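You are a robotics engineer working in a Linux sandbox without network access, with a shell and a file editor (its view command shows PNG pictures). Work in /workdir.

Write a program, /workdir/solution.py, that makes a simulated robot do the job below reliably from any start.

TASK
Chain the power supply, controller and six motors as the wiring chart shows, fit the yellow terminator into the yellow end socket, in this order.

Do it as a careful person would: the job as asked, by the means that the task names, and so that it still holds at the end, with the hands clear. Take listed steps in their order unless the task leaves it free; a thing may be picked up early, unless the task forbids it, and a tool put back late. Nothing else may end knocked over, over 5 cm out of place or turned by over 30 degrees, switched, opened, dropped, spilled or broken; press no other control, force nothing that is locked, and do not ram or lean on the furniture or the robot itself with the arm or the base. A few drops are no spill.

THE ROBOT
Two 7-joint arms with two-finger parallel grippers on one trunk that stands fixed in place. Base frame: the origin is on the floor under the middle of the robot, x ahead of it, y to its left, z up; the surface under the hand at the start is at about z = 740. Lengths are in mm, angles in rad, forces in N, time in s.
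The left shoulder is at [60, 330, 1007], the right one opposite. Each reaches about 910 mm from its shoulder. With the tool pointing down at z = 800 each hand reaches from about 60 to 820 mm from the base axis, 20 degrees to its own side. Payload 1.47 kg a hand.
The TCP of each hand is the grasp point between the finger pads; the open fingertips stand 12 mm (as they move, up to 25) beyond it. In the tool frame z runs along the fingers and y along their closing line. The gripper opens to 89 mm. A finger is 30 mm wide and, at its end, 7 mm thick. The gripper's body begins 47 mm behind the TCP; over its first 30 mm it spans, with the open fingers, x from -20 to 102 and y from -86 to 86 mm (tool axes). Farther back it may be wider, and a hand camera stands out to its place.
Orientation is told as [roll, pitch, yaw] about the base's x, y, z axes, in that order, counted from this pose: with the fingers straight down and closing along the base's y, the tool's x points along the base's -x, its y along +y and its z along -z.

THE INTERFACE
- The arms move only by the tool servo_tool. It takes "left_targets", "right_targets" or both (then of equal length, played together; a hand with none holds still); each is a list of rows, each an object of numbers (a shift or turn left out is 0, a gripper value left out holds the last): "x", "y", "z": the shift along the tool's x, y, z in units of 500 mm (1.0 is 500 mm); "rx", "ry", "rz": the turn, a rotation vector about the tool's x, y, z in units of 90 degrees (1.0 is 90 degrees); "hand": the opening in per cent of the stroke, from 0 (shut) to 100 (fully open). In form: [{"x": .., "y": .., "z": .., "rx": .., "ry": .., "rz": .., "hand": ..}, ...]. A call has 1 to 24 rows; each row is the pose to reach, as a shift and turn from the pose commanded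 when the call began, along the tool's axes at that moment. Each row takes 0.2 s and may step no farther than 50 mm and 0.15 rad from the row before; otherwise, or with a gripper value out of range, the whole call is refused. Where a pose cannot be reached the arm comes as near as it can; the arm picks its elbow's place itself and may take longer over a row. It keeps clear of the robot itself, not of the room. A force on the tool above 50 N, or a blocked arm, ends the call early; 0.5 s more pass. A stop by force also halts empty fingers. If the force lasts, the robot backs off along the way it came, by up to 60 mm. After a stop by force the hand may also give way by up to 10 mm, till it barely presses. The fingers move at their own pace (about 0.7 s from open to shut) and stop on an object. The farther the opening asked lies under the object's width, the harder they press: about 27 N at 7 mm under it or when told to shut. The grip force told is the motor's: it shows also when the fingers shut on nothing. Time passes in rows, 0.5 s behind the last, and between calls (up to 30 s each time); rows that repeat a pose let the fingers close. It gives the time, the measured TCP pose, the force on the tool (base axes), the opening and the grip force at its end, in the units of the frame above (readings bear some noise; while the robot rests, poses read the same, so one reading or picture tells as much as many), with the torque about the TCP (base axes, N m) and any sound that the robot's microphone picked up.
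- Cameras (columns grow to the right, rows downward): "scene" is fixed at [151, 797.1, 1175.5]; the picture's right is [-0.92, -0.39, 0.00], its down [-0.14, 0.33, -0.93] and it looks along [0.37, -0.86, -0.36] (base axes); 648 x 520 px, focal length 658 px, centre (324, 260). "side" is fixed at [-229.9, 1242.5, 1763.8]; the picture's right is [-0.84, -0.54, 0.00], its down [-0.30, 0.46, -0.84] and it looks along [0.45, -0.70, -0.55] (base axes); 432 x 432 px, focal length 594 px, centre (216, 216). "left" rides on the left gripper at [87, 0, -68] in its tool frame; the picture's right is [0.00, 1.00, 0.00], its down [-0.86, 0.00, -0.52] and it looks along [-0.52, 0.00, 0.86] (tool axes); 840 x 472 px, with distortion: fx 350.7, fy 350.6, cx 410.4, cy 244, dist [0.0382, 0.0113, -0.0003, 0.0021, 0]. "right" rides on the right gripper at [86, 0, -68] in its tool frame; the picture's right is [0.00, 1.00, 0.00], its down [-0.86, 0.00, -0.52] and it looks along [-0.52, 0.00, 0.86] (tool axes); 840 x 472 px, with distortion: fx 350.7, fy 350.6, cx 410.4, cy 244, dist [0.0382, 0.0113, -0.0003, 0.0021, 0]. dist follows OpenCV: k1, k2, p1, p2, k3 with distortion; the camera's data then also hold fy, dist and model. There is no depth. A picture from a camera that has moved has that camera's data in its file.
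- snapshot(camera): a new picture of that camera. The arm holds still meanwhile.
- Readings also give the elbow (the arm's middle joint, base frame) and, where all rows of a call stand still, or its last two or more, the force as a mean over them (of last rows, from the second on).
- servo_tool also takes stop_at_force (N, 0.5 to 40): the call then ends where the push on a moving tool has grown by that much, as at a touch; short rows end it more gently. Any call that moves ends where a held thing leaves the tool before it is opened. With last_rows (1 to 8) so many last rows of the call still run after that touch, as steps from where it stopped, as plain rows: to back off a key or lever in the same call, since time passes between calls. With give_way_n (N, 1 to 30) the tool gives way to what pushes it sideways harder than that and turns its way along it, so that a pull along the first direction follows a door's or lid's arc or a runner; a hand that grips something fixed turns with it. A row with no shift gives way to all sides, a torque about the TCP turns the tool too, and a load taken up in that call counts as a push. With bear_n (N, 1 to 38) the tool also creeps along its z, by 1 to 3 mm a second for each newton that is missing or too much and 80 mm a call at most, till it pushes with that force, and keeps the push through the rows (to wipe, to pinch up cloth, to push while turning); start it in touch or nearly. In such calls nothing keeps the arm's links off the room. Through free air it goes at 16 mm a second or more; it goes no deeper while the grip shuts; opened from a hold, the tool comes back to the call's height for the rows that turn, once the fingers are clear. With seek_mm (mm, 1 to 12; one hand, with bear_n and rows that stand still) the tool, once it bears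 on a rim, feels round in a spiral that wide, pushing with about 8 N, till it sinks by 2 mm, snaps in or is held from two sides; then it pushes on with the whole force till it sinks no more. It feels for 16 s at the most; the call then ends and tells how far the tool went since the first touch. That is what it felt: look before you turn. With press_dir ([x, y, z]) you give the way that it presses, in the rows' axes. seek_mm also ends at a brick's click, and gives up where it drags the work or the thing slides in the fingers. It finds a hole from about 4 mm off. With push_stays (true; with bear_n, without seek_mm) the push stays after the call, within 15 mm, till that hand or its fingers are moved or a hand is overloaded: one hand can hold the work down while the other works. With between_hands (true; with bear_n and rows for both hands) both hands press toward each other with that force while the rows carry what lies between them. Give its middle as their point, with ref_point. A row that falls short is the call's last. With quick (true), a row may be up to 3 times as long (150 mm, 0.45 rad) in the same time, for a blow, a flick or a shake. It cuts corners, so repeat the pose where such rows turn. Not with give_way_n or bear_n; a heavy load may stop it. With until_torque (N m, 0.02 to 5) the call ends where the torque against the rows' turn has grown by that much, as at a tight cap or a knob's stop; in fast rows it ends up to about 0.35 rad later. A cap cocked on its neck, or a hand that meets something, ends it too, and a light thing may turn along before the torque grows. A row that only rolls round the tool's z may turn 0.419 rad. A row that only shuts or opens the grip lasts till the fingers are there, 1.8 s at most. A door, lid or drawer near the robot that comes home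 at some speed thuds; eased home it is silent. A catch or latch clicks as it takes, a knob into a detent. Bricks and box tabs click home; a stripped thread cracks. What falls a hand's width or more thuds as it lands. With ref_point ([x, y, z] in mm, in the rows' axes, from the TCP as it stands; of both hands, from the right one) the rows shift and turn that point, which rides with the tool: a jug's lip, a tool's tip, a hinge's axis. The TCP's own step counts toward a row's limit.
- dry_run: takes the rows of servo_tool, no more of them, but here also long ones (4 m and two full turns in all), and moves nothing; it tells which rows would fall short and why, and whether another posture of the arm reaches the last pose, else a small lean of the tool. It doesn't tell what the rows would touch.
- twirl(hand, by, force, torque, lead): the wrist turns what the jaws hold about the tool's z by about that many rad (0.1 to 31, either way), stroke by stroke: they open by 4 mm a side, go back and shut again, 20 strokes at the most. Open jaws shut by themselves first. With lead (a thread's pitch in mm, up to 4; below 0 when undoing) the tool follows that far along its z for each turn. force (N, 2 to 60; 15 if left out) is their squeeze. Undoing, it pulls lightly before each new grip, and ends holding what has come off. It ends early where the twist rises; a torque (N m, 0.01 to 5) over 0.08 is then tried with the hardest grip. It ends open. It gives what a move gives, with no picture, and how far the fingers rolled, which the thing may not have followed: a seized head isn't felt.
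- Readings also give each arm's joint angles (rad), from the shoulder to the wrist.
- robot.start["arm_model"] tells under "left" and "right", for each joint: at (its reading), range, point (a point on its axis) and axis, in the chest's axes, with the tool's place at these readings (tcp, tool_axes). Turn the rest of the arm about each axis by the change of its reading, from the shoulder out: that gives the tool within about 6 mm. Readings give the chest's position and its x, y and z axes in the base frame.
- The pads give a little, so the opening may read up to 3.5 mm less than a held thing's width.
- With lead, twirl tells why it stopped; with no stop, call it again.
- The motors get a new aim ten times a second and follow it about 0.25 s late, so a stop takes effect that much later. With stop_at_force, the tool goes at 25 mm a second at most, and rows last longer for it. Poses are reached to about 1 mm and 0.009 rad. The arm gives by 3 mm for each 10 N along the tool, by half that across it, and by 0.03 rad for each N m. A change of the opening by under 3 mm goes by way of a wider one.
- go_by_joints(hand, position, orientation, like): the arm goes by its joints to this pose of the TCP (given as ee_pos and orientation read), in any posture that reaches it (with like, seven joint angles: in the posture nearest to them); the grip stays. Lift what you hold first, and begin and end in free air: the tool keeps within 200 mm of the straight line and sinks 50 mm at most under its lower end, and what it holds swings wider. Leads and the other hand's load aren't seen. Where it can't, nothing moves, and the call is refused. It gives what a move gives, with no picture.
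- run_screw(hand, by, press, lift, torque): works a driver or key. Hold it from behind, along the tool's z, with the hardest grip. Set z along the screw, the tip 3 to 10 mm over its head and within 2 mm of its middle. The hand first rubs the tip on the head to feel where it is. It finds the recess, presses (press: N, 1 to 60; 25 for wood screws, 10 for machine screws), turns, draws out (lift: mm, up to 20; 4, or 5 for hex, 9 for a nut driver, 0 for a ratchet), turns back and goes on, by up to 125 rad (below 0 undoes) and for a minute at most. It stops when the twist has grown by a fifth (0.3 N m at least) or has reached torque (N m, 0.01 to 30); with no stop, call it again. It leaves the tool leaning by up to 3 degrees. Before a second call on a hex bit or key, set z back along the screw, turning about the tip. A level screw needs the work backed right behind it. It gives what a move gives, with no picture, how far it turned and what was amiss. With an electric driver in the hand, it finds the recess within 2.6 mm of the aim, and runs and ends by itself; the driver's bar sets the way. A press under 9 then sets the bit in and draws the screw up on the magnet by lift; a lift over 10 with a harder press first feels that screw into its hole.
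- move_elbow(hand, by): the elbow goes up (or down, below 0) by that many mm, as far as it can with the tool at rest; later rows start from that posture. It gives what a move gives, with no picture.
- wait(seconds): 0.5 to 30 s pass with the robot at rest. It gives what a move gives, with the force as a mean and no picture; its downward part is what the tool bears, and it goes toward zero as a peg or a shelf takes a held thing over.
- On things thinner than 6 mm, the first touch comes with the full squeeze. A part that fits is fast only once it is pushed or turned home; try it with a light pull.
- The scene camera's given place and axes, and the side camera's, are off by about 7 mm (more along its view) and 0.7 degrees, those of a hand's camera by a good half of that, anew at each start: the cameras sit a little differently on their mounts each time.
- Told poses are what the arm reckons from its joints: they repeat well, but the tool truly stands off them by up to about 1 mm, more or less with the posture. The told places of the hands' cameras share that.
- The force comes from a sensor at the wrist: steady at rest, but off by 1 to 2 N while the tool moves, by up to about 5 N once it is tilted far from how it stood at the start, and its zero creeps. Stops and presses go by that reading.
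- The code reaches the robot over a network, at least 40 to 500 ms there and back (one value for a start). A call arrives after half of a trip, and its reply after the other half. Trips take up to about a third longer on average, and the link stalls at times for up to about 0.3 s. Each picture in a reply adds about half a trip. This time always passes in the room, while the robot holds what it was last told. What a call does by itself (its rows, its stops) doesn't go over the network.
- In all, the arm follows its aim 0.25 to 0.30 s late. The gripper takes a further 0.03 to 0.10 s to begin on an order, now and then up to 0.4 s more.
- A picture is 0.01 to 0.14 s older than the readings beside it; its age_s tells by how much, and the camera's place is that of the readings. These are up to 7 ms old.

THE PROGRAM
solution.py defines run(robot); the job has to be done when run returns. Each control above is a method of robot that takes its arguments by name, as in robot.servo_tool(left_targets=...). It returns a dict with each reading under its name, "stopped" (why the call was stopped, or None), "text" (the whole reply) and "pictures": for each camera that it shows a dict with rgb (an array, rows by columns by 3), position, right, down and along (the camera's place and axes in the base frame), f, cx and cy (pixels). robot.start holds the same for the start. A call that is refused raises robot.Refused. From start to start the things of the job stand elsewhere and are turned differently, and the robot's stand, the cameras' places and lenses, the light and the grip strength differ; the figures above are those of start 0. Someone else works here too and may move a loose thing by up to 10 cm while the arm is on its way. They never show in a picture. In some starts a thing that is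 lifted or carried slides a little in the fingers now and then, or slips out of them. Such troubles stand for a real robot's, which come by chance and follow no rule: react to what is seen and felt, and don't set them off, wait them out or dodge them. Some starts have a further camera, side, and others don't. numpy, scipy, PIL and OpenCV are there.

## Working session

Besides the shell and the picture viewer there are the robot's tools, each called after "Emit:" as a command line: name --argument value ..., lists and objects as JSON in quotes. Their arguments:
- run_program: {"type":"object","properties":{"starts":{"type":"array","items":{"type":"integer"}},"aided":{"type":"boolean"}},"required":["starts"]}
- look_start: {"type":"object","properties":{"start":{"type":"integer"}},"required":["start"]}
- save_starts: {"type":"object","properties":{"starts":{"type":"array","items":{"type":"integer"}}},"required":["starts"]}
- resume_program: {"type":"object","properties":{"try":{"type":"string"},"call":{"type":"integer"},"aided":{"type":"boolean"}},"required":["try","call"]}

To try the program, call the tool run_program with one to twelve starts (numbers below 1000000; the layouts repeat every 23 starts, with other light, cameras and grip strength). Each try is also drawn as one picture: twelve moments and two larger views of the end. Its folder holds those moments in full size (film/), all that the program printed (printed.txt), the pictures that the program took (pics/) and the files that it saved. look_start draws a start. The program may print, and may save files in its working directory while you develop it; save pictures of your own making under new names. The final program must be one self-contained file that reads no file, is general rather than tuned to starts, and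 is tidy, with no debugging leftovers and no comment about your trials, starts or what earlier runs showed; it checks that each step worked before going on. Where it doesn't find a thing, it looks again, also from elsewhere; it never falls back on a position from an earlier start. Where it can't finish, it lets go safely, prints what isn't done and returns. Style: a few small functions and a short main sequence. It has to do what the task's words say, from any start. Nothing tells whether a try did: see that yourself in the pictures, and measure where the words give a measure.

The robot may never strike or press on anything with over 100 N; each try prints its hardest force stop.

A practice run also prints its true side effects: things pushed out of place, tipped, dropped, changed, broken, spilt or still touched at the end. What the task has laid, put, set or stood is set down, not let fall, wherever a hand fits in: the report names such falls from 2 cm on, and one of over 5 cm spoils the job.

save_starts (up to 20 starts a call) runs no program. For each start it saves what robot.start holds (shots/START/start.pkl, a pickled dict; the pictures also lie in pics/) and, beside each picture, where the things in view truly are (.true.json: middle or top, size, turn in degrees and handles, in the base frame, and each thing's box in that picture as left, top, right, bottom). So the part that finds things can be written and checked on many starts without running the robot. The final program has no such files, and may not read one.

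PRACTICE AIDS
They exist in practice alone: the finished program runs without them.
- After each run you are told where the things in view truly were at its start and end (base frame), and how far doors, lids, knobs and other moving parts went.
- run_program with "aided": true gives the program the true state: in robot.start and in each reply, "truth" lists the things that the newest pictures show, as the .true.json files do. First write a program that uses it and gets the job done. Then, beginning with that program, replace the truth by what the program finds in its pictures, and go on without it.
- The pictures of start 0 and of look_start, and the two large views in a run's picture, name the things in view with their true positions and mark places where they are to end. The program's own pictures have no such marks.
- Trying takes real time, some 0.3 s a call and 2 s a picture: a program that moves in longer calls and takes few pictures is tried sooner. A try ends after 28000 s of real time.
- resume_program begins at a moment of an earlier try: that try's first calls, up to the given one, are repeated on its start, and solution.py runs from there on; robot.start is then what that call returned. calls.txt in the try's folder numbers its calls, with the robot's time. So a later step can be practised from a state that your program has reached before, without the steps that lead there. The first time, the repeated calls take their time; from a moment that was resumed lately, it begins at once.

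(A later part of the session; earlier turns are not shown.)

```bash
cd /workdir; cat src/d_job.py
```

```text
# ---------------------------------------------------------------- places and grips

def aside(hand):
    return pose((400, 400 * SIDE[hand], 1080), facing(0))


def site(rig):
    """The board point over the free table in front of the board where plugs change hands."""
    return np.array([-180, carry(np.linalg.inv(rig.board), (rig.board[0, 3] - 180, 25, 0))[1], 40])


def good_hold(hand):
    """A plug's pose in the tool: the right hand takes it across its width, the left across its thickness."""
    tilt = turn(Y, LEAN)
    return pose((PAD_HALF, 0, PAD_END) + tilt @ (-10, 0, 3.5), tilt @ turn(Z, 90 if hand == LEFT else 0))


def holds_well(rig, hand):
    if hand not in rig.holds:
        return False
    off = np.linalg.inv(good_hold(hand)) @ rig.holds[hand]
    return angle_of(off) < 12 and -2.5 < off[2, 3] < 7


def upright(rig, hand, x, y, z):
    """A plug pointing down at that board point, turned as the sockets are and as that hand holds it."""
    return rig.on_board(x, y, z, HEADING[hand], LEAN) @ pose((0, 0, 0), good_hold(hand)[:3, :3])


def bringing(rig, hand, x, y, z):
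    """The tool's pose that has the held plug upright at that board point."""
    return upright(rig, hand, x, y, z) @ np.linalg.inv(rig.holds[hand])


def own_axes(rig, hand):
    """Level axes for a hand's usual pose: the way it leans, its closing line, and up."""
    return rig.board[:3, :3] @ turn(Z, HEADING[hand])


def top_grasp(rig, hand, plug, colour):
    """The tool round a lying plug, with its fingertips clear of cables; near the shoulder it leans outward."""
    middle, heading = middle_of(plug, colour), wrapped(heading_of(plug), heading_of(rig.at(hand)), 180)
    lean = np.clip((290 - np.linalg.norm(middle[:2] - SHOULDER[hand])) / 4, 0, 25)
    sense = 1 if abs(wrapped(heading - outward(hand, middle))) < 90 else -1
    return pose(middle, facing(heading, sense * lean)) @ pose((0, 0, 0.5 - PAD_END - lean / 8))


def awkwardness(rig, hand, view, plug, colour):
    """How much is in the way of the fingers and the hand at a lying plug."""
    middle = middle_of(plug, colour)
    x, y, _ = carry(np.linalg.inv(rig.board), middle)
    if x > 190 or x > 90 and abs(y + 152) < 215:
        return np.inf
    beside = grid(np.arange(-17.0, 18), np.r_[-23:-11, 12:24])[..., ::-1] - LONG[colour] / 2 * Z
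    clutter = sum(view.sample(view.tint(other), carry(plug, beside)).mean() for other in LONG)
    to_modules = np.hypot(max(abs(x + 31) - 83, 0), max(abs(y + 152) - 169, 0))
    to_loops = min((np.hypot(max(abs(x + 45 - sx) - 90, 0), y - sy) for sx, sy in map(SOCKETS.get, rig.plugged)), default=200)
    to_shoulder = np.linalg.norm(middle[:2] - SHOULDER[hand])
    failures = sum(np.linalg.norm(middle - spot) < 15 for spot in rig.picks)
    return (10 * clutter + max(35 - to_modules, 0) / 5 + max(110 - to_loops, 0) / 20 + max(x + 60, 0) / 150
            + max(250 - to_shoulder, to_shoulder - 680, 0) / 40 + 2 * failures)


def holds_crosswise(rig, hand):
    return rig.holds[hand][2, 2] < 0.55


def trailing(rig, hand, out, z, lean=0.0):
    """The tool's pose, that far out from the site, at which the held plug's lead leaves toward the other hand."""
    sense = np.sign(rig.holds[hand][0, 2])
    return rig.on_board(*(site(rig) + (0, out * SIDE[hand], z)), 90 * SIDE[hand] * sense, lean * sense)


def hanging_pose(rig, hand):
    """The tool's pose at which the other plug of the held lead should hang at the site."""
    if holds_crosswise(rig, hand):
        return trailing(rig, hand, 60, 221)
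    return bringing(rig, LEFT, *(site(rig) + (0, 45, 125))) if hand == LEFT else trailing(rig, RIGHT, 50, 180)


def way_in(rig, hand):
    """The stops by which a hand comes to watch the plug that hangs at the site."""
    watch = shifted(upright(rig, hand, *site(rig)) @ np.linalg.inv(good_hold(hand)), 60 * own_axes(rig, hand)[:, 0] + 55 * Z)
    outside = rig.on_board(*(site(rig) + (0, 170 * SIDE[hand], 190)), HEADING[hand])
    return [outside] + [shifted(watch, 55 * Y)] * (hand == LEFT) + [watch]


def reaching(rig, hand, colour, middle, skew):
    """The tool round a hanging plug's middle, following the plug's skew as far as there is room."""
    follow = Rotation.from_rotvec(own_axes(rig, hand) @ np.clip(skew, *LEEWAY), degrees=True).as_matrix()
    usual = rig.on_board(0, 0, 0, HEADING[hand], LEAN)[:3, :3]
    return pose(middle, follow @ usual) @ pose(-middle_of(good_hold(hand), colour))


def untwisting(rig, holder, twist):
    """By how much the hand that holds a hanging lead can turn against its twist."""
    least, most = (-15, 125) if holder == RIGHT else (-100, 45) if holds_crosswise(rig, LEFT) else (-35, 25)
    turned = wrapped(heading_of(rig.at(holder)) - heading_of(hanging_pose(rig, holder)))
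    return np.clip(wrapped(turned - twist, (least + most) / 2, 180), least, most) - turned


# ---------------------------------------------------------------- the steps

def park(rig, hand):
    """Take an empty hand out from between things and off to its side."""
    here = rig.at(hand)
    if np.linalg.norm(here[:3, 3] - aside(hand)[:3, 3]) < 10:
        return
    if here[2, 3] < 950:
        backed = here @ pose(-55 * Z)
        apart = np.linalg.norm(rig.at(OTHER[hand])[:3, 3] - here[:3, 3])
        aslant = shifted(backed, 50 * Z + 60 * SIDE[hand] * Y * (apart < 300))
        risen = pose((backed[0, 3], backed[1, 3] + 130 * SIDE[hand], 1000), facing(heading_of(here)))
        for goal, speed in ((backed, 0.5), (aslant, 1), (risen, 1)):
            with suppress(OutOfReach):
                rig.move({hand: goal}, speed)
    try:
        rig.swing_to(hand, aside(hand))
    except OutOfReach:
        rig.move({hand: aside(hand)})


def survey(rig):
    """Find the board, then learn its exact place and the cameras' mounts from several views."""
    rig.move({hand: shifted(rig.at(hand), (1080 - rig.at(hand)[2, 3]) * Z) for hand in SIDE})
    rig.move({hand: aside(hand) for hand in SIDE})
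    for x, y in ((520, 0), (620, 0), (400, 0), (500, 200), (500, -150)):
        rig.move({LEFT: pose((x, y, 1100), facing(0, -15))})
        rig.board = spot_board(rig.look(LEFT))
        if rig.board is not None:
            break
    else:
        raise Setback("the board was not found")
    views = []
    for hand, stops in ((LEFT, ((-60, -40, 0), (-90, -200, 270), (-90, -150, 200))),
                        (RIGHT, ((-45, -200, 90), (-45, -260, 0), (-45, -110, 270)))):
        for x, y, heading in stops:
            rig.move({hand: rig.on_board(x, y, 125, heading)})
            views.append((hand, rig.look(hand)))
        rig.move({hand: aside(hand)})
    rig.board, rig.mount = calibrate(views, rig.board)


def choose_plug(rig, colour):
    """Look over the table until a handy plug of that colour shows; gives the hand for it and the plug."""
    stops = [(RIGHT, -90, -474), (LEFT, -90, 170), (RIGHT, -170, -152), (RIGHT, 60, -474), (LEFT, 60, 170),
             (RIGHT, -60, -620), (LEFT, -60, 320), (RIGHT, 40, -152)]
    choices = [(np.inf, None, None)]
    for hand, x, y in [(LEFT, *site(rig)[:2])] * bool(rig.picks) + stops[colour == "red":]:
        if hand == LEFT and colour == "yellow":
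            continue
        rig.move({hand: rig.on_board(x, y, 290, 0, -15), OTHER[hand]: aside(OTHER[hand])}, opening=STROKE)
        view = rig.look(hand)
        plugs = lying_plugs(view, colour, carry(rig.board, (x + 20, y, 0)), 170)
        choices += [(awkwardness(rig, hand, view, plug, colour), hand, plug) for plug in plugs]
        if any(choice[0] < 1.5 for choice in choices):
            break
    _, hand, plug = min(choices, key=lambda choice: choice[0])
    if plug is None:
        raise Setback(f"no {colour} plug was found")
    return hand, plug


def look_closely(rig, hand, colour, plug):
    """Measure a lying plug again from just above it."""
    rig.move({hand: top_grasp(rig, hand, plug, colour) @ pose((-20, 0, -65))}, opening=50)
    found = lying_plugs(rig.look(hand), colour, middle_of(plug, colour), 25)
    if not found:
        raise Setback(f"the {colour} plug is no longer where it lay")
    return min(found, key=lambda other: np.linalg.norm(middle_of(other, colour) - middle_of(plug, colour)))


def close_on(rig, hand, plug, least, most):
    """Shut the fingers on a plug and note how it sits between them."""
    hold = np.linalg.inv(rig.at(hand)) @ plug
    width = rig.grip(hand, 0)
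    if not least - 1.8 < width < most + 1.8:
        rig.grip(hand, 30)
        raise Setback(f"the {hand} fingers shut to {width} mm, which is not a plug")
    across = np.abs(hold[1, :2]).argmax()
    squared = Rotation.align_vectors([Y * np.sign(hold[1, across])], [hold[:3, across]])[0].as_matrix()
    rig.holds[hand] = pose(hold[:3, 3] * (1, 0, 1), squared @ hold[:3, :3])


def pick_up(rig, colour):
    """Take the handiest lying plug of that colour from above."""
    hand, plug = choose_plug(rig, colour)
    rig.picks.append(middle_of(plug, colour))
    park(rig, OTHER[hand])
    rig.move({hand: shifted(top_grasp(rig, hand, plug, colour), 200 * Z)})
    plug = look_closely(rig, hand, colour, plug)
    rig.move({hand: shifted(top_grasp(rig, hand, plug, colour), 18 * Z)}, opening=28)
    rig.move({hand: top_grasp(rig, hand, plug, colour)}, stop_at_force=8)
    close_on(rig, hand, plug, THICK, np.hypot(THICK, WIDE))


def hang_lead(rig, hand):
    """Carry a lead by the held plug to where its other plug hangs over the table at the site."""
    goal, here = hanging_pose(rig, hand), rig.at(hand)
    x, y, _ = rig.over_board(hand)
    high = goal[2, 3] + 90 * (x > -150 and abs(y + 152) < 180)
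    rig.move({hand: shifted(here, (high - here[2, 3]) * Z)}, speed=0.5)
    if np.linalg.norm(here[:2, 3] - goal[:2, 3]) > 120:
        rig.move({hand: pose((goal[0, 3], here[1, 3], high), goal[:3, :3])})
    rig.move({hand: goal}, speed=0.7)


def check_hold(rig, hand, colour):
    """See how the plug sits in the fingers now."""
    spread = (0.3, 2, 4, 0.04, 0.01, 0.01) if hand == LEFT else (2, 0.3, 4, 0.01, 0.06, 0.01)
    fit = fit_plug([rig.look(hand)], colour, rig.at(hand) @ rig.holds[hand], spread)
    if fit.match > 0.6:
        rig.holds[hand] = np.linalg.inv(rig.at(hand)) @ fit.plug
    if colour != "yellow" and not holds_well(rig, hand):
        rig.grip(hand, 30)
        raise Setback(f"the plug sat awry in the {hand} hand")


def find_hanging(rig, hand, colour):
    """Come near the plug that hangs from the other hand; gives its pose and its skew about this hand's own axes."""
    wanted, axes = upright(rig, hand, *site(rig)), own_axes(rig, hand)
    outside, *stops = way_in(rig, hand)
    rig.move({hand: outside}, opening=60)
    from_above = rig.look(OTHER[hand])
    for stop in stops:
        rig.move({hand: stop})
    plug, match, _ = hanging_plug([rig.look(hand), from_above], colour, wanted)
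    if match < 0.6:
        raise Setback("the hanging plug was not seen")
    plug = min(plug, plug @ pose((0, 0, 0), turn(Z, 180)), key=lambda either: angle_of(wanted.T @ either))
    return plug, Rotation.from_matrix(axes.T @ plug[:3, :3] @ wanted[:3, :3].T @ axes).as_rotvec(degrees=True)


def come_up_to(rig, hand, grasp, opening):
    rig.move({hand: shifted(grasp, 32 * own_axes(rig, hand)[:, 0])}, opening=opening)
    rig.move({hand: grasp}, speed=0.5)


def bend_straight(rig, hand, colour, middle, skew):
    """Pinch a plug that hangs askew and turn it past upright, since its lead springs back a little."""
    deeper = pose(7 * Z)
    come_up_to(rig, hand, reaching(rig, hand, colour, middle, skew) @ deeper, 56)
    rig.grip(hand, 0)
    rig.move({hand: reaching(rig, hand, colour, middle - 8 * Z, -22 * skew / np.linalg.norm(skew)) @ deeper}, speed=0.4)
    rig.grip(hand, 45)
    rig.move({hand: shifted(rig.at(hand), 40 * own_axes(rig, hand)[:, 0])})


def present_plug(rig, hand, colour):
    """Work the plug that hangs from the other hand round until it is handy for this one; gives it and its skew."""
    holder, place = OTHER[hand], middle_of(upright(rig, hand, *site(rig)), colour)
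    for _ in range(10):
        plug, skew = find_hanging(rig, hand, colour)
        middle, by = middle_of(plug, colour), untwisting(rig, holder, skew[2])
        holder_moves = np.linalg.norm(middle - place) > 25 or min(abs(skew[2]), abs(by)) > 15
        if not holder_moves and np.linalg.norm(skew - np.clip(skew, *LEEWAY)) < 5:
            return plug, skew
        if not holder_moves:
            bend_straight(rig, hand, colour, middle, skew)
        for stop in way_in(rig, hand)[::-1]:
            rig.move({hand: stop})
        if holder_moves:
            rig.move({holder: pose(place, turn(Z, by)) @ shifted(rig.at(holder), -middle)}, speed=0.7)
    raise Setback("the plug keeps hanging askew")


def take_hanging(rig, hand, colour):
    """Take the plug that hangs from the other hand, leaning so that its tip stands out of the fingers."""
    plug, skew = present_plug(rig, hand, colour)
    come_up_to(rig, hand, reaching(rig, hand, colour, middle_of(plug, colour), skew), 36)
    width = THICK if hand == LEFT else WIDE
    close_on(rig, hand, plug, width, width)
    check_hold(rig, hand, colour)


def put_down(rig, hand):
    """Lay this hand's plug on the table while the other hand keeps the lead."""
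    (x, y, z), keeper = site(rig), OTHER[hand]
    low = trailing(rig, hand, 108 - 18 * SIDE[hand], TABLE + 37 - MODULE_TOP - z, 22)
    clear, kept = trailing(rig, hand, 170, 180), bringing(rig, keeper, x, y - 18 + 27 * SIDE[keeper], 0)
    rig.move({hand: shifted(low, (130 + z) * Z), keeper: shifted(kept, z * Z)})
    rig.move({hand: shifted(low, 14 * Z), keeper: kept})
    rig.play({hand: [low]}, stop_at_force=5)
    rig.grip(hand, 36)
    rig.move({hand: shifted(low, 40 * Z)})
    rig.move({hand: clear})


def take_both_ends(rig, colour):
    """Pass a lead from hand to hand until each holds one of its plugs ready for a socket."""
    while not (holds_well(rig, LEFT) and holds_well(rig, RIGHT)):
        if not rig.holds:
            pick_up(rig, colour)
        elif len(rig.holds) == 1:
            holder, = rig.holds
            hang_lead(rig, holder)
            take_hanging(rig, OTHER[holder], colour)
        else:
            put_down(rig, RIGHT if holds_well(rig, LEFT) else LEFT)


def bring_to_sockets(rig, link):
    """Carry the lead until the right hand's plug is over its socket; the left hand keeps near with the other."""
    (x, y), spot = SOCKETS[link.first], site(rig)
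    left, right = rig.over_board(LEFT), rig.over_board(RIGHT)
    stops = [(x, y - 50, 140), (x, y - 15, 35)]
    if left[0] < -150 and abs(left[2] - right[2]) > 60:
        ahead = (75, -35, 70) if left[2] > right[2] else (110, -45, 170)
        rig.move({RIGHT: bringing(rig, RIGHT, *(spot + ahead)), LEFT: bringing(rig, LEFT, *(spot + (0, 10, 70)))})
        stops.insert(0, spot + (100, -30, 160))
    for stop in stops:
        rig.move({RIGHT: bringing(rig, RIGHT, *stop), LEFT: rig.on_board(*(np.array(stop) + (*link.waiting, 20)), 180, 5)})


def plug_in(rig, hand, colour, socket):
    """Feel the held plug into a socket until it snaps home, then let go."""
    x, y = SOCKETS[socket]
    back = turn(Z, HEADING[hand])[:2, 0]
    for depth in (0, 4, -4):
        check_hold(rig, hand, colour)
        rig.move({hand: bringing(rig, hand, *((x, y) + depth * back), 13)}, speed=0.5)
        rig.sounds = ""
        rig.play({hand: 4 * [rig.at(hand)]}, bear_n=18, seek_mm=5, press_dir=(-rig.at(hand)[2, :3]).tolist())
        if "snap" in rig.sounds:
            break
        rig.move({hand: shifted(rig.at(hand), 25 * Z)}, speed=0.5)
    else:
        raise Setback(f"the plug did not snap into {socket}")
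    rig.plugged.add(socket)
    rig.grip(hand, rig.opening(hand) + (7 if hand == LEFT else 10))
    park(rig, hand)


def unplug(rig, link):
    """Take a link's first plug out again with the right hand."""
    plug = upright(rig, RIGHT, *SOCKETS[link.first], -1)
    grasp = plug @ np.linalg.inv(good_hold(RIGHT))
    rig.move({RIGHT: grasp @ pose(-170 * Z)}, opening=28)
    rig.move({RIGHT: grasp @ pose(-40 * Z)})
    rig.move({RIGHT: grasp}, stop_at_force=8)
    close_on(rig, RIGHT, plug, WIDE, WIDE)
    rig.plugged.discard(link.first)
    rig.move({RIGHT: shifted(rig.at(RIGHT), 30 * Z)}, speed=0.2)


def connect(rig, link):
    """Join two sockets by a lead."""
    if link.second in rig.plugged:
        return
    if link.first in rig.plugged and LEFT not in rig.holds:
        unplug(rig, link)
    if link.first not in rig.plugged:
        take_both_ends(rig, link.colour)
        bring_to_sockets(rig, link)
        plug_in(rig, RIGHT, link.colour, link.first)
    x, y = SOCKETS[link.second]
    rig.move({LEFT: bringing(rig, LEFT, x - 20, y, 35)})
    plug_in(rig, LEFT, link.colour, link.second)
    rig.picks.clear()


def take_terminator(rig):
    """Lay the terminator beside the board, then take it from behind with a leaning hand."""
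    ready = rig.board @ pose((-50, -400, TABLE - MODULE_TOP + THICK / 2), turn(Z, -90) @ turn(Y, -90))
    if RIGHT not in rig.holds:
        pick_up(rig, "yellow")
    place = ready @ np.linalg.inv(rig.holds[RIGHT])
    rig.move({RIGHT: shifted(rig.at(RIGHT), 40 * Z)}, speed=0.5)
    rig.move({RIGHT: shifted(place, 25 * Z)})
    rig.move({RIGHT: shifted(place, 0.5 * Z)}, speed=0.5)
    rig.grip(RIGHT, 40)
    rig.move({RIGHT: shifted(rig.at(RIGHT), 60 * Z)})
    plug = look_closely(rig, RIGHT, "yellow", ready)
    if plug[:3, 2] @ ready[:3, 2] < 0.9:
        raise Setback("the terminator lies the wrong way round")
    corner = pose(-np.array((-PAD_HALF, 0, PAD_END)) - turn(Y, 26) @ (4.5, 0, 15.5))
    grasp = pose(plug[:3, 3], facing(heading_of(plug), -64)) @ corner
    rig.move({RIGHT: pose(grasp[:3, 3] + 70 * Z, facing(heading_of(plug)))}, opening=30)
    rig.move({RIGHT: shifted(grasp, 70 * Z)})
    rig.move({RIGHT: shifted(grasp, 25 * Z)}, speed=0.5)
    rig.move({RIGHT: grasp}, stop_at_force=8)
    close_on(rig, RIGHT, plug, WIDE, WIDE)
    rig.move({RIGHT: shifted(rig.at(RIGHT), 40 * Z)}, speed=0.5)


def terminate(rig, socket):
    """Fit the terminator."""
    if socket in rig.plugged:
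        return
    if RIGHT not in rig.holds or holds_crosswise(rig, RIGHT):
        take_terminator(rig)
    x, y = SOCKETS[socket]
    rig.move({RIGHT: rig.on_board(x - 50, y - 160, 40, heading_of(rig.at(RIGHT)))})
    rig.move({RIGHT: bringing(rig, RIGHT, x - 20, y - 130, 20)})
    rig.move({RIGHT: bringing(rig, RIGHT, x, y - 15, 25)})
    plug_in(rig, RIGHT, "yellow", socket)


def withdraw(rig):
    """Take the empty hands out of the way."""
    for hand in sorted(SIDE, key=lambda hand: rig.at(hand)[2, 3]):
        if hand not in rig.holds:
            rig.grip(hand, max(rig.opening(hand), 22))
            park(rig, hand)


def let_go(rig):
    """Lower what is still held until it touches, and take the hands away."""
    for hand in sorted(rig.holds, key=lambda hand: rig.at(hand)[2, 3]):
        with suppress(Setback):
            rig.move({hand: shifted(rig.at(hand), (0, 130 * SIDE[hand], TABLE + 30 - rig.at(hand)[2, 3]))}, stop_at_force=5)
        rig.grip(hand, 26)
        park(rig, hand)
    withdraw(rig)


def attempt(rig, step, *arguments):
    """Do a step, starting over from wherever a setback leaves things; says whether it was done."""
    for tried in range(6):
        try:
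            if tried:
                withdraw(rig)
            step(rig, *arguments)
            return True
        except Setback as setback:
            print(f"Setback in {step.__name__}: {setback}")
    return False


def run(robot):
    rig = Rig(robot)
    steps = [(survey,)] + [(connect, link) for link in CHAIN] + [(terminate, "6 OUT")]
    if not all(attempt(rig, *step) for step in steps):
        print("Not done; still empty:", ", ".join(name for name in SOCKETS if name not in rig.plugged))
    attempt(rig, let_go)
```

Emit:
run_program --starts '[17,15,12,19,5,4]'

```text
start 17: the program ran to its end; ended at 286 s after 133 calls; force stops 0; side effects: none; picture: runs/018_start17/film.png
truly, at the start (base frame, mm): red lead middle [685.0, 307.0, 743.0]; red plug middle [584.0, 358.0, 746.0], turned -117.0 degrees; red plug middle [785.0, 256.0, 746.0], turned -117.0 degrees; blue lead middle [606.0, 258.0, 743.0]; blue plug middle [495.0, 253.0, 746.0], turned -87.0 degrees; blue plug middle [717.0, 264.0, 746.0], turned -87.0 degrees; blue lead middle [605.0, 223.0, 743.0]; blue plug middle [494.0, 217.0, 746.0], turned -87.0 degrees; blue plug middle [717.0, 228.0, 746.0], turned -87.0 degrees; blue lead middle [656.0, 167.0, 743.0]; blue plug middle [546.0, 149.0, 746.0], turned -81.0 degrees; blue plug middle [766.0, 185.0, 746.0], turned -81.0 degrees; blue lead middle [720.0, -300.0, 743.0]; blue plug middle [610.0, -319.0, 746.0], turned -79.0 degrees; blue plug middle [831.0, -284.0, 746.0], turned -81.0 degrees; blue lead middle [595.0, -296.0, 747.0]
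truly, at the end (base frame, mm): red lead middle [685.0, 307.0, 743.0]; red plug middle [584.0, 358.0, 746.0], turned -117.0 degrees; red plug middle [785.0, 256.0, 746.0], turned -117.0 degrees; blue lead middle [606.0, 258.0, 743.0]; blue plug middle [495.0, 253.0, 746.0], turned -87.0 degrees; blue plug middle [717.0, 264.0, 746.0], turned -87.0 degrees; blue lead middle [605.0, 223.0, 743.0]; blue plug middle [494.0, 217.0, 746.0], turned -87.0 degrees; blue plug middle [717.0, 228.0, 746.0], turned -87.0 degrees; blue lead middle [656.0, 167.0, 743.0]; blue plug middle [546.0, 149.0, 746.0], turned -81.0 degrees; blue plug middle [766.0, 185.0, 746.0], turned -81.0 degrees; blue lead middle [720.0, -300.0, 743.0]; blue plug middle [610.0, -317.0, 746.0], turned -80.0 degrees; blue plug middle [831.0, -284.0, 746.0], turned -81.0 degrees; blue lead middle [608.0, 15.0, 852.0]

start 15: the program ran to its end; ended at 314 s after 149 calls; force stops 2, the hardest at 50 N; side effects: bus power a is still touched; picture: runs/018_start15/film.png
truly, at the start (base frame, mm): red lead middle [477.0, 302.0, 743.0]; red plug middle [371.0, 266.0, 746.0], turned -72.0 degrees; red plug middle [584.0, 336.0, 746.0], turned -72.0 degrees; blue lead middle [337.0, 227.0, 743.0]; blue plug middle [226.0, 216.0, 746.0], turned -84.0 degrees; blue plug middle [448.0, 237.0, 746.0], turned -84.0 degrees; blue lead middle [431.0, 180.0, 743.0]; blue plug middle [321.0, 160.0, 746.0], turned -80.0 degrees; blue plug middle [541.0, 199.0, 746.0], turned -80.0 degrees; blue lead middle [511.0, 143.0, 743.0]; blue plug middle [404.0, 113.0, 746.0], turned -74.0 degrees; blue plug middle [618.0, 173.0, 746.0], turned -74.0 degrees; blue lead middle [506.0, -373.0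, 743.0]; blue plug middle [401.0, -337.0, 746.0], turned -109.0 degrees; blue plug middle [612.0, -409.0, 746.0], turned -109.0 degrees; blue lead middle [451.0, -436.0, 743.0]
truly, at the end (base frame, mm): red lead middle [183.0, 83.0, 748.0]; red plug middle [154.0, 46.0, 746.0], turned -116.0 degrees; red plug middle [223.0, 43.0, 749.0], turned 134.0 degrees; blue lead middle [337.0, 227.0, 743.0]; blue plug middle [226.0, 216.0, 746.0], turned -84.0 degrees; blue plug middle [448.0, 237.0, 746.0], turned -84.0 degrees; blue lead middle [431.0, 180.0, 743.0]; blue plug middle [321.0, 160.0, 746.0], turned -80.0 degrees; blue plug middle [541.0, 199.0, 746.0], turned -80.0 degrees; blue lead middle [511.0, 143.0, 743.0]; blue plug middle [404.0, 113.0, 746.0], turned -74.0 degrees; blue plug middle [618.0, 173.0, 746.0], turned -74.0 degrees; blue lead middle [506.0, -373.0, 743.0]; blue plug middle [401.0, -337.0, 746.0], turned -109.0 degrees; blue plug middle [612.0, -409.0, 746.0], turned -109.0 degrees; blue lead middle [451.0, -436.0, 743.0]
Setback in connect: the plug slipped out of the right hand
Setback in connect: the plug slipped out of the right hand
Setback in connect: a move fell short
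Setback in connect: a move was cut short: stopped in row 4 (right hand): the force on the tool passed its limit at 50 N (the readings are from after the stop); the commanded pose is now the measured one
Setback in connect: a move was cut short: stopped in row 3 (left hand): the force on the tool passed its limit at 50 N (the readings are from after the stop); the commanded pose is now the measured one
Setback in connect: a move fell short

start 12: the program ran to its end; ended at 370 s after 179 calls; force stops 1, the hardest at 51 N; side effects: bus power a is still touched; picture: runs/018_start12/film.png
truly, at the start (base frame, mm): red lead middle [495.0, 408.0, 743.0]; red plug middle [383.0, 420.0, 746.0], turned -96.0 degrees; red plug middle [607.0, 395.0, 746.0], turned -96.0 degrees; blue lead middle [465.0, 355.0, 743.0]; blue plug middle [354.0, 370.0, 746.0], turned -98.0 degrees; blue plug middle [575.0, 339.0, 746.0], turned -98.0 degrees; blue lead middle [457.0, 305.0, 743.0]; blue plug middle [349.0, 329.0, 746.0], turned -102.0 degrees; blue plug middle [566.0, 281.0, 746.0], turned -102.0 degrees; blue lead middle [374.0, 300.0, 743.0]; blue plug middle [274.0, 349.0, 746.0], turned -116.0 degrees; blue plug middle [474.0, 251.0, 746.0], turned -116.0 degrees; blue lead middle [384.0, -189.0, 743.0]; blue plug middle [272.0, -188.0, 746.0], turned -91.0 degrees; blue plug middle [495.0, -192.0, 746.0], turned -91.0 degrees; blue lead middle [352.0, -281.0, 743.0]
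truly, at the end (base frame, mm): red lead middle [209.0, 52.0, 747.0]; red plug middle [174.0, 12.0, 743.0], turned -119.0 degrees; red plug middle [271.0, 19.0, 750.0], turned 162.0 degrees; blue lead middle [465.0, 355.0, 743.0]; blue plug middle [354.0, 370.0, 746.0], turned -98.0 degrees; blue plug middle [575.0, 339.0, 746.0], turned -98.0 degrees; blue lead middle [457.0, 305.0, 743.0]; blue plug middle [349.0, 329.0, 746.0], turned -102.0 degrees; blue plug middle [566.0, 281.0, 746.0], turned -102.0 degrees; blue lead middle [374.0, 300.0, 743.0]; blue plug middle [274.0, 349.0, 746.0], turned -116.0 degrees; blue plug middle [474.0, 251.0, 746.0], turned -116.0 degrees; blue lead middle [384.0, -189.0, 743.0]; blue plug middle [272.0, -188.0, 746.0], turned -91.0 degrees; blue plug middle [495.0, -192.0, 746.0], turned -91.0 degrees; blue lead middle [352.0, -281.0, 743.0]
Setback in connect: the plug slipped out of the left hand
Setback in connect: the plug slipped out of the right hand
Setback in connect: a move fell short
Setback in connect: a move fell short
Setback in connect: a move was cut short: stopped in row 5 (right hand): the force on the tool passed its limit at 51 N (the readings are from after the stop) (hand on the other arm); the commanded pose is now the measured one
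Setback in connect: a move fell short

start 19: the program ran to its end; ended at 331 s after 145 calls; force stops 0; side effects: none; picture: runs/018_start19/film.png
truly, at the start (base frame, mm): red lead middle [403.0, 491.0, 743.0]; red plug middle [298.0, 450.0, 746.0], turned -69.0 degrees; red plug middle [508.0, 532.0, 746.0], turned -69.0 degrees; blue lead middle [535.0, 435.0, 743.0]; blue plug middle [428.0, 407.0, 746.0], turned -75.0 degrees; blue plug middle [643.0, 463.0, 746.0], turned -75.0 degrees; blue lead middle [477.0, 391.0, 743.0]; blue plug middle [367.0, 369.0, 746.0], turned -79.0 degrees; blue plug middle [586.0, 411.0, 746.0], turned -79.0 degrees; blue lead middle [400.0, 340.0, 743.0]; blue plug middle [291.0, 364.0, 746.0], turned -102.0 degrees; blue plug middle [508.0, 316.0, 746.0], turned -102.0 degrees; blue lead middle [396.0, -155.0, 745.0]; blue plug middle [284.0, -150.0, 746.0], turned -94.0 degrees; blue plug middle [507.0, -153.0, 747.0], turned -85.0 degrees; blue lead middle [502.0, -174.0, 743.0]
truly, at the end (base frame, mm): red lead middle [441.0, 251.0, 842.0]; red plug middle [487.0, 231.0, 793.0], turned 1.0 degrees; red plug middle [396.0, 232.0, 793.0], turned -180.0 degrees; blue lead middle [535.0, 435.0, 743.0]; blue plug middle [428.0, 407.0, 746.0], turned -75.0 degrees; blue plug middle [643.0, 463.0, 746.0], turned -75.0 degrees; blue lead middle [477.0, 391.0, 743.0]; blue plug middle [367.0, 369.0, 746.0], turned -79.0 degrees; blue plug middle [586.0, 411.0, 746.0], turned -79.0 degrees; blue lead middle [400.0, 340.0, 743.0]; blue plug middle [291.0, 364.0, 746.0], turned -102.0 degrees; blue plug middle [508.0, 316.0, 746.0], turned -102.0 degrees; blue lead middle [396.0, -155.0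, 745.0]; blue plug middle [284.0, -150.0, 746.0], turned -94.0 degrees; blue plug middle [507.0, -153.0, 747.0], turned -85.0 degrees; blue lead middle [502.0, -174.0, 743.0]
Setback in connect: the plug slipped out of the right hand

start 5: the program ran to its end; ended at 481 s after 228 calls; force stops 0; side effects: bus lead5 b is still touched; picture: runs/018_start5/film.png
truly, at the start (base frame, mm): red lead middle [610.0, 415.0, 743.0]; red plug middle [498.0, 403.0, 746.0], turned -84.0 degrees; red plug middle [722.0, 425.0, 746.0], turned -84.0 degrees; blue lead middle [682.0, 347.0, 743.0]; blue plug middle [571.0, 339.0, 746.0], turned -86.0 degrees; blue plug middle [793.0, 355.0, 746.0], turned -86.0 degrees; blue lead middle [579.0, 264.0, 743.0]; blue plug middle [468.0, 278.0, 746.0], turned -97.0 degrees; blue plug middle [690.0, 249.0, 746.0], turned -97.0 degrees; blue lead middle [581.0, 186.0, 743.0]; blue plug middle [470.0, 171.0, 746.0], turned -82.0 degrees; blue plug middle [691.0, 201.0, 746.0], turned -82.0 degrees; blue lead middle [685.0, -294.0, 743.0]; blue plug middle [581.0, -256.0, 746.0], turned -110.0 degrees; blue plug middle [790.0, -332.0, 746.0], turned -110.0 degrees; blue lead middle [550.0, -312.0, 743.0]
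truly, at the end (base frame, mm): red lead middle [610.0, 415.0, 743.0]; red plug middle [498.0, 403.0, 746.0], turned -84.0 degrees; red plug middle [722.0, 425.0, 746.0], turned -84.0 degrees; blue lead middle [682.0, 347.0, 743.0]; blue plug middle [571.0, 339.0, 746.0], turned -86.0 degrees; blue plug middle [793.0, 355.0, 746.0], turned -86.0 degrees; blue lead middle [579.0, 264.0, 743.0]; blue plug middle [468.0, 278.0, 746.0], turned -97.0 degrees; blue plug middle [690.0, 249.0, 746.0], turned -97.0 degrees; blue lead middle [581.0, 186.0, 743.0]; blue plug middle [470.0, 171.0, 746.0], turned -82.0 degrees; blue plug middle [691.0, 201.0, 746.0], turned -82.0 degrees; blue lead middle [685.0, -294.0, 743.0]; blue plug middle [581.0, -256.0, 746.0], turned -110.0 degrees; blue plug middle [790.0, -332.0, 746.0], turned -110.0 degrees; blue lead middle [464.0, 21.0, 925.0]
Setback in connect: the plug slipped out of the left hand
Setback in connect: the plug slipped out of the right hand
Setback in connect: the right fingers shut to 20.0 mm, which is not a plug
Setback in connect: the right fingers shut to 20.3 mm, which is not a plug
ABORT dev time limit

start 4: the program ran to its end; ended at 481 s after 223 calls; force stops 0; side effects: bus lead1 a is still touched; picture: runs/018_start4/film.png
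truly, at the start (base frame, mm): red lead middle [542.0, 313.0, 743.0]; red plug middle [437.0, 355.0, 746.0], turned -112.0 degrees; red plug middle [646.0, 270.0, 746.0], turned -112.0 degrees; blue lead middle [513.0, 203.0, 743.0]; blue plug middle [403.0, 187.0, 746.0], turned -82.0 degrees; blue plug middle [624.0, 218.0, 746.0], turned -82.0 degrees; blue lead middle [394.0, 289.0, 743.0]; blue plug middle [289.0, 328.0, 746.0], turned -110.0 degrees; blue plug middle [498.0, 250.0, 746.0], turned -110.0 degrees; blue lead middle [398.0, 217.0, 743.0]; blue plug middle [287.0, 227.0, 746.0], turned -96.0 degrees; blue plug middle [509.0, 206.0, 749.0], turned -96.0 degrees; blue lead middle [522.0, -283.0, 745.0]; blue plug middle [410.0, -280.0, 747.0], turned -89.0 degrees; blue plug middle [633.0, -292.0, 746.0], turned -94.0 degrees; blue lead middle [401.0, -270.0, 743.0]
truly, at the end (base frame, mm): red lead middle [542.0, 313.0, 743.0]; red plug middle [437.0, 355.0, 746.0], turned -112.0 degrees; red plug middle [646.0, 270.0, 746.0], turned -112.0 degrees; blue lead middle [315.0, 16.0, 932.0]; blue plug middle [312.0, 40.0, 965.0], turned 145.0 degrees; blue plug middle [308.0, 24.0, 832.0], turned -166.0 degrees; blue lead middle [394.0, 289.0, 743.0]; blue plug middle [289.0, 328.0, 746.0], turned -110.0 degrees; blue plug middle [498.0, 250.0, 746.0], turned -110.0 degrees; blue lead middle [398.0, 218.0, 743.0]; blue plug middle [287.0, 227.0, 746.0], turned -96.0 degrees; blue plug middle [509.0, 213.0, 746.0], turned -91.0 degrees; blue lead middle [522.0, -283.0, 745.0]; blue plug middle [410.0, -280.0, 747.0], turned -89.0 degrees; blue plug middle [633.0, -292.0, 746.0], turned -94.0 degrees; blue lead middle [401.0, -270.0, 743.0]
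Setback in connect: the blue plug is no longer where it lay
Setback in connect: the plug slipped out of the right hand
Setback in connect: the hanging plug was not seen
ABORT dev time limit
```

```bash
cd /workdir; cat src/a_geom.py src/c_rig.py; cat dev/sum.sh; cat src/dbg.py
```

```text
"""Wire the motor bus: seven leads in chain order, then the terminator."""
from collections import namedtuple
from contextlib import suppress

import cv2
import numpy as np
from scipy.optimize import least_squares
from scipy.spatial.transform import Rotation

LEFT, RIGHT = "left", "right"
OTHER = {LEFT: RIGHT, RIGHT: LEFT}
SIDE = {LEFT: 1, RIGHT: -1}
X, Y, Z = np.eye(3)
DOWN = np.diag([-1.0, 1.0, -1.0])
STROKE = 88.8
SHOULDER = {hand: np.array([60.0, 330.0 * side]) for hand, side in SIDE.items()}
WRIST = (0.0, 0.0, -247.0)
EASY_POSTURE = [0.0, -0.4, 0.0, 2.1, 0.0, 1.4, 0.0]

# Board frame: origin in the supply's socket, x away from the robot, y to its left, z up.
TABLE, MODULE_TOP = 740.0, 785.0
SOCKETS = {
    "24V OUT": (0, 0), "CTRL IN": (-90, 0), "CTRL OUT": (-90, -34),
    "1 IN": (-90, -90), "1 OUT": (-90, -124), "2 IN": (0, -90), "2 OUT": (0, -124),
    "3 IN": (0, -180), "3 OUT": (0, -214), "4 IN": (-90, -180), "4 OUT": (-90, -214),
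    "5 IN": (-90, -270), "5 OUT": (-90, -304), "6 IN": (0, -270), "6 OUT": (0, -304),
}
MARKED = {"24V OUT": "red", "CTRL IN": "red", "6 OUT": "yellow"}
# The chart's links: the lead's colour, the socket that the right hand plugs, the one that the left hand plugs
# after it, and where the left hand waits meanwhile (from the first socket).
Link = namedtuple("Link", "colour first second waiting")
CHAIN = [
    Link("red", "24V OUT", "CTRL IN", (-140, -10)), Link("blue", "1 IN", "CTRL OUT", (-85, 85)),
    Link("blue", "2 IN", "1 OUT", (-140, -44)), Link("blue", "2 OUT", "3 IN", (-135, -50)),
    Link("blue", "3 OUT", "4 IN", (-140, 24)), Link("blue", "5 IN", "4 OUT", (-85, 85)),
    Link("blue", "6 IN", "5 OUT", (-140, -10)),
]

# Plug frame: origin on the body's front face, z toward the tip, y across its width.
THICK, WIDE = 12.0, 16.0
LONG = {"red": 22.0, "blue": 20.0, "yellow": 22.0}
TONGUE = (2.5, 5.0, 4.0)  # half sizes
PAD_HALF, PAD_END = 15.0, 25.0
LEAN = 35.0
HEADING = {LEFT: 180.0, RIGHT: 270.0}
# How far a hand may turn from its usual pose, about its own axes, while the other hand is right above it.
LEEWAY = ((-22, -10, -27), (22, 22, 27))


class Setback(Exception):
    """A step did not work out."""


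class OutOfReach(Setback):
    """An arm could not go where it was asked to."""


# ---------------------------------------------------------------- geometry

def pose(position, axes=np.eye(3)):
    matrix = np.eye(4)
    matrix[:3, :3], matrix[:3, 3] = axes, position
    return matrix


def turn(axis, degrees):
    return Rotation.from_rotvec(np.radians(degrees) * axis).as_matrix()


def nudge(six):
    """The pose given by a shift (mm) and a rotation vector (rad)."""
    return pose(six[:3], Rotation.from_rotvec(six[3:]).as_matrix())


def carry(frame, points):
    return np.asarray(points, float) @ frame[:3, :3].T + frame[:3, 3]


def shifted(frame, shift):
    return pose(frame[:3, 3] + shift, frame[:3, :3])


def facing(heading, lean=0.0):
    """Tool axes with the camera's side toward `heading` and the hand leaning to that side."""
    return turn(Z, heading - 180) @ DOWN @ turn(Y, -lean)


def heading_of(frame):
    return np.degrees(np.arctan2(frame[1, 1], frame[0, 1])) + 90


def wrapped(angle, middle=0.0, period=360.0):
    return (angle - middle + period / 2) % period - period / 2 + middle


def angle_of(frame):
    return np.degrees(Rotation.from_matrix(frame[:3, :3]).magnitude())


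def outward(hand, point):
    """The heading from that hand's shoulder to a point."""
    return np.degrees(np.arctan2(*(point[:2] - SHOULDER[hand])[::-1]))


# ---------------------------------------------------------------- moving

class Rig:
    """The robot, with what it holds and what it has learnt of the board."""

    def __init__(self, robot):
        self.robot, self.reading = robot, robot.start
        self.mount = {hand: np.eye(4) for hand in SIDE}
        self.board = None
        self.holds = {}
        self.plugged = set()
        self.sounds = ""
        self.picks = []

    def call(self, control, **arguments):
        try:
            self.reading = getattr(self.robot, control)(**arguments)
        except self.robot.Refused as refusal:
            raise OutOfReach(f"{control} was refused: {refusal}")
        self.sounds += " ".join(line for line in self.reading["text"].splitlines() if line.startswith("heard"))
        lost = [hand for hand in self.holds if self.opening(hand) < THICK - 3]
        for hand in lost:
            del self.holds[hand]
        if lost:
            raise Setback(f"the plug slipped out of the {lost[0]} hand")

    def at(self, hand):
        axes = Rotation.from_euler("xyz", self.reading[hand + "_orientation"]).as_matrix() @ DOWN
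        return pose(self.reading[hand + "_ee_pos"], axes)

    def over_board(self, hand):
        """The tool's position in the board frame."""
        return carry(np.linalg.inv(self.board), self.at(hand)[:3, 3])

    def opening(self, hand):
        return self.reading[hand + "_opening"]

    def look(self, hand):
        return View(self.robot.snapshot(camera=hand)["pictures"][hand], self.mount[hand])

    def on_board(self, x, y, z, heading=0.0, lean=0.0):
        return self.board @ pose((x, y, z), facing(heading, lean))

    def path(self, hand, goal):
        """The straight way to a pose as a function of 0..1; the wrist rolls the way that its joint allows."""
        start, (*_, twist, bend, wrist) = self.at(hand), self.reading[hand + "_joint angles"]
        now = wrapped(heading_of(start), outward(hand, start[:3, 3]) + SIDE[hand] * np.degrees(wrist + twist * np.cos(bend)))
        roll = wrapped(heading_of(goal), -40 * SIDE[hand]) - now
        rest = Rotation.from_matrix(start[:3, :3].T @ turn(Z, -roll) @ goal[:3, :3]).as_rotvec()
        return lambda part: pose(start[:3, 3] + part * (goal[:3, 3] - start[:3, 3]),
                                 turn(Z, part * roll) @ start[:3, :3] @ Rotation.from_rotvec(part * rest).as_matrix())

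    def play(self, poses, opening=None, **options):
        """Run one row for each of the poses {hand: [pose]}."""
        grip = {} if opening is None else {"hand": min(100.0, 100 * opening / STROKE)}
        for hand, way in poses.items():
            steps = [np.linalg.inv(self.at(hand)) @ goal for goal in way]
            rows = [(*step[:3, 3] / 500, *Rotation.from_matrix(step[:3, :3]).as_rotvec(degrees=True) / 90) for step in steps]
            options[hand + "_targets"] = [dict(zip(("x", "y", "z", "rx", "ry", "rz"), map(float, row)), **grip) for row in rows]
        self.call("servo_tool", **options)

    def move(self, goals, speed=1.0, **options):
        """Bring the hands to their goals {hand: pose} together, starting and ending softly."""
        paths = {hand: self.path(hand, goal) for hand, goal in goals.items()}
        tenths = [np.linalg.inv(path(0)) @ path(0.1) for path in paths.values()]
        rows = 2 + 16 / speed * max(max(np.linalg.norm(step[:3, 3]) / 48, angle_of(step) / 8.2) for step in tenths)
        calls = int(np.ceil(rows / 24))
        eased = 0.5 - 0.5 * np.cos(np.linspace(0, np.pi, int(np.ceil(rows / calls)) + 1)[1:])
        for done in range(calls):
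            self.play({hand: [path((done + part) / calls) for part in eased] for hand, path in paths.items()}, **options)
            stopped = self.reading["stopped"]
            misses = [np.linalg.inv(path((done + 1) / calls)) @ self.at(hand) for hand, path in paths.items()]
            for hand in goals:
                self.raise_elbow(hand)
            if stopped:
                raise Setback(f"a move was cut short: {stopped}")
            if any(np.linalg.norm(miss[:3, 3]) > 15 or angle_of(miss) > 8 for miss in misses):
                raise OutOfReach("a move fell short")

    def raise_elbow(self, hand):
        """Swing the elbow back on top when it has drifted sideways."""
        x, y = carry(self.at(hand), WRIST)[:2] - SHOULDER[hand]
        if abs((self.reading[hand + "_elbow"][:2] - SHOULDER[hand]) @ (-y, x)) > 70 * np.hypot(x, y):
            self.call("move_elbow", hand=hand, by=200)

    def swing_to(self, hand, goal):
        """Go by the joints to a pose in free air, ending in an easy posture."""
        self.call("go_by_joints", hand=hand, position=goal[:3, 3].tolist(), like=EASY_POSTURE,
                  orientation=Rotation.from_matrix(goal[:3, :3] @ DOWN).as_euler("xyz").tolist())

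    def grip(self, hand, opening):
        self.holds.pop(hand, None)
        self.play({hand: [self.at(hand)]}, opening)
        return self.opening(hand)


#!/bin/bash
# sum.sh rundir [maxchars]
grep -v '^  #\|pic \|awk \|^close\|withdraw\|^SETB\|^>> survey\|^>> connect\|^board' $1/log.txt | sed -e 's/ | err.*//' -e 's/\(blue\|red\|yellow\) at \[[^]]*\]//' -e 's/^held \(.\)[a-z]* off.*match/held \1 m/' -e 's/^hang off \(\[[^]]*\]\).*match/hang \1 m/' -e 's/  */ /g' -e 's/PRINT Setback in [a-z_]*:/!!/' -e 's/ \(blue\|red\) #/ #/' -e 's/bring_to_sockets/bring/' -e 's/take_hanging/take/' -e 's/ [0-9]*s heard://'| cut -c1-130 | tr '\n' ';' | sed -e 's/;>> /; /g' | cut -c1-${2:-2500}; echo


# ======================= development hooks
import pickle, time
np.set_printoptions(precision=1, suppress=True, linewidth=170)
_log = open('log.txt', 'w')
def log(*a):
    print(*a, file=_log, flush=True)
_N = {'pic': 0, 'call': 0}
_states = open('states.bin', 'wb')
def print(*a, _p=print, **k):
    if 'file' not in k: _p('PRINT', *a, file=_log, flush=True)
    _p(*a, **k)
def _look(self, hand):
    r = self.robot.snapshot(camera=hand); _N['call'] += 1
    self.truth = r.get('truth'); _N['rig'] = self
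    name = '%03d%s' % (_N['pic'], hand[0]); _N['pic'] += 1
    pickle.dump({'pic': r['pictures'][hand], 'mount': self.mount[hand], 'board': self.board, 'truth': self.truth,
                 'at': {h: self.at(h) for h in OTHER}, 'open': {h: self.opening(h) for h in OTHER}}, open(name + '.pkl', 'wb'))
    v = View(r['pictures'][hand], self.mount[hand]); v.name = name
    log('   pic', name)
    return v
Rig.look = _look
_call = Rig.call
class Abort(Exception): pass
def _call2(self, control, **a):
    if self.reading['time_s'] > _N.get('limit', 2000): raise Abort('dev time limit')
    _N['call'] += 1
    try: _call(self, control, **a)
    except OutOfReach as e: log('REFUSED', e); _N['call'] -= 1; raise
    finally: _after(self, control, a)
def _after(self, control, a):
    r = self.reading
    hs = [h for h in OTHER if h + '_targets' in a or a.get('hand') == h]
    log('  #%d t%.0f %s' % (_N['call'], r['time_s'], control[:5]), *['%s (%s) w%.1f F%.0f q %s' % (h[0], ','.join('%.0f' % v for v in r[h + '_ee_pos']), r[h + '_opening'], np.linalg.norm(r[h + '_contact_force']), ' '.join('%.1f' % v for v in r[h + '_joint angles'])) for h in hs],
        (r['stopped'] or '')[:70], [l[l.find('(row'):] if 'reach' in l else l for l in r['text'].split('\n') if '(row' in l and 'reach' in l or l.startswith('heard')] or '')
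    pickle.dump((_N['call'], self.board, self.mount, dict(self.holds), set(self.plugged), list(self.picks)), _states); _states.flush()
Rig.call = _call2
def true_plug(rig, colour, near):
    c = [t for t in (rig.truth or []) if t['name'].startswith(colour) and 'lead' not in t['name']]
    if not c: return None
    return min(c, key=lambda t: np.linalg.norm(np.array(t['centre']) - near))
def cmp(rig, tag, colour, plug, match=None):
    m = carry(plug, (0, 0, -LONG[colour] / 2)); t = true_plug(rig, colour, m)
    s = '%s %s at %s yaw %.0f tilt %.0f match %s' % (tag, colour, m, wrapped(np.degrees(np.arctan2(plug[1, 1], plug[0, 1])), 0, 180), np.degrees(np.arccos(-plug[2, 2])), None if match is None else round(match * 100))
    if t is not None and np.linalg.norm(m - t['centre']) < 25: s += ' | err %s yaw %s tilt %s' % (m - t['centre'], t.get('yaw'), t.get('tilt'))
    log(s)

def _wrap(name, after):
    f = globals()[name]
    def g(*a, **k):
        if name in _STEPS: log('>>', name, *[x if isinstance(x, str) else x.first for x in a if isinstance(x, (str, Link))], '#%d' % _N['call'])
        try: out = f(*a, **k)
        except Setback as e:
            if name in ('connect', 'terminate', 'survey', 'withdraw'): log('SETBACK', e)
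            raise
        if after: after(out, *a)
        return out
    g.__name__ = name; globals()[name] = g
_STEPS = ('connect', 'terminate', 'survey', 'withdraw', 'pick_up', 'hang_lead', 'take_hanging', 'put_down', 'bend_straight', 'bring_to_sockets', 'plug_in', 'unplug', 'take_terminator', 'let_go')
def _held(out, rig, hand, colour):
    off = np.linalg.inv(good_hold(hand)) @ rig.holds[hand]
    cmp(rig, 'held %s off %s rot %s' % (hand, off[:3, 3], Rotation.from_matrix(off[:3, :3]).as_rotvec(degrees=True)), colour, rig.at(hand) @ rig.holds[hand], _N['match'])
def _scene(out, rig, *a):
    r = rig.robot.snapshot(camera='scene'); _N['call'] += 1
    cv2.imwrite('scene%d.jpg' % len(rig.plugged), r['pictures']['scene']['rgb'][..., ::-1])
_wrap('fit_plug', lambda out, *a: _N.update(match=out[1]))
_wrap('hanging_plug', lambda out, views, colour, exp: cmp(_N['rig'], 'hang off %s' % (out[0][:3, 3] - exp[:3, 3]), colour, *out[:2]))
_wrap('look_closely', lambda out, rig, hand, colour, plug: cmp(rig, 'close moved %s' % (out[:3, 3] - plug[:3, 3]), colour, out, _N['match']))
_wrap('awkwardness', lambda out, rig, hand, view, plug, colour: log('   awk %.1f' % out, carry(np.linalg.inv(rig.board), middle_of(plug, colour))))
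_wrap('check_hold', _held)
_wrap('find_hanging', lambda out, *a: log('SKEW', out[1].round()))
_wrap('survey', lambda out, rig: log('board', rig.board[:3, 3], '%.2f' % (heading_of(rig.board) - 180), *[rig.mount[h][:3, 3] for h in SIDE]))
_wrap('connect', _scene); _wrap('terminate', _scene)
for _n in _STEPS[3:]: _wrap(_n, None)
_play = Rig.play
def _play2(self, poses, opening=None, **o):
    h = list(poses)[0]; a = self.at(h); t = self.reading['time_s']
    _play(self, poses, opening, **o)
    if 'seek_mm' in o: log('SEEK', h, self.at(h)[:3, 3] - a[:3, 3] + 13 * Z, '%.0fs' % (self.reading['time_s'] - t), self.sounds)
Rig.play = _play2

_run = run
def run(robot):
    try: _run(robot)
    except Abort as e: print('ABORT', e)
```

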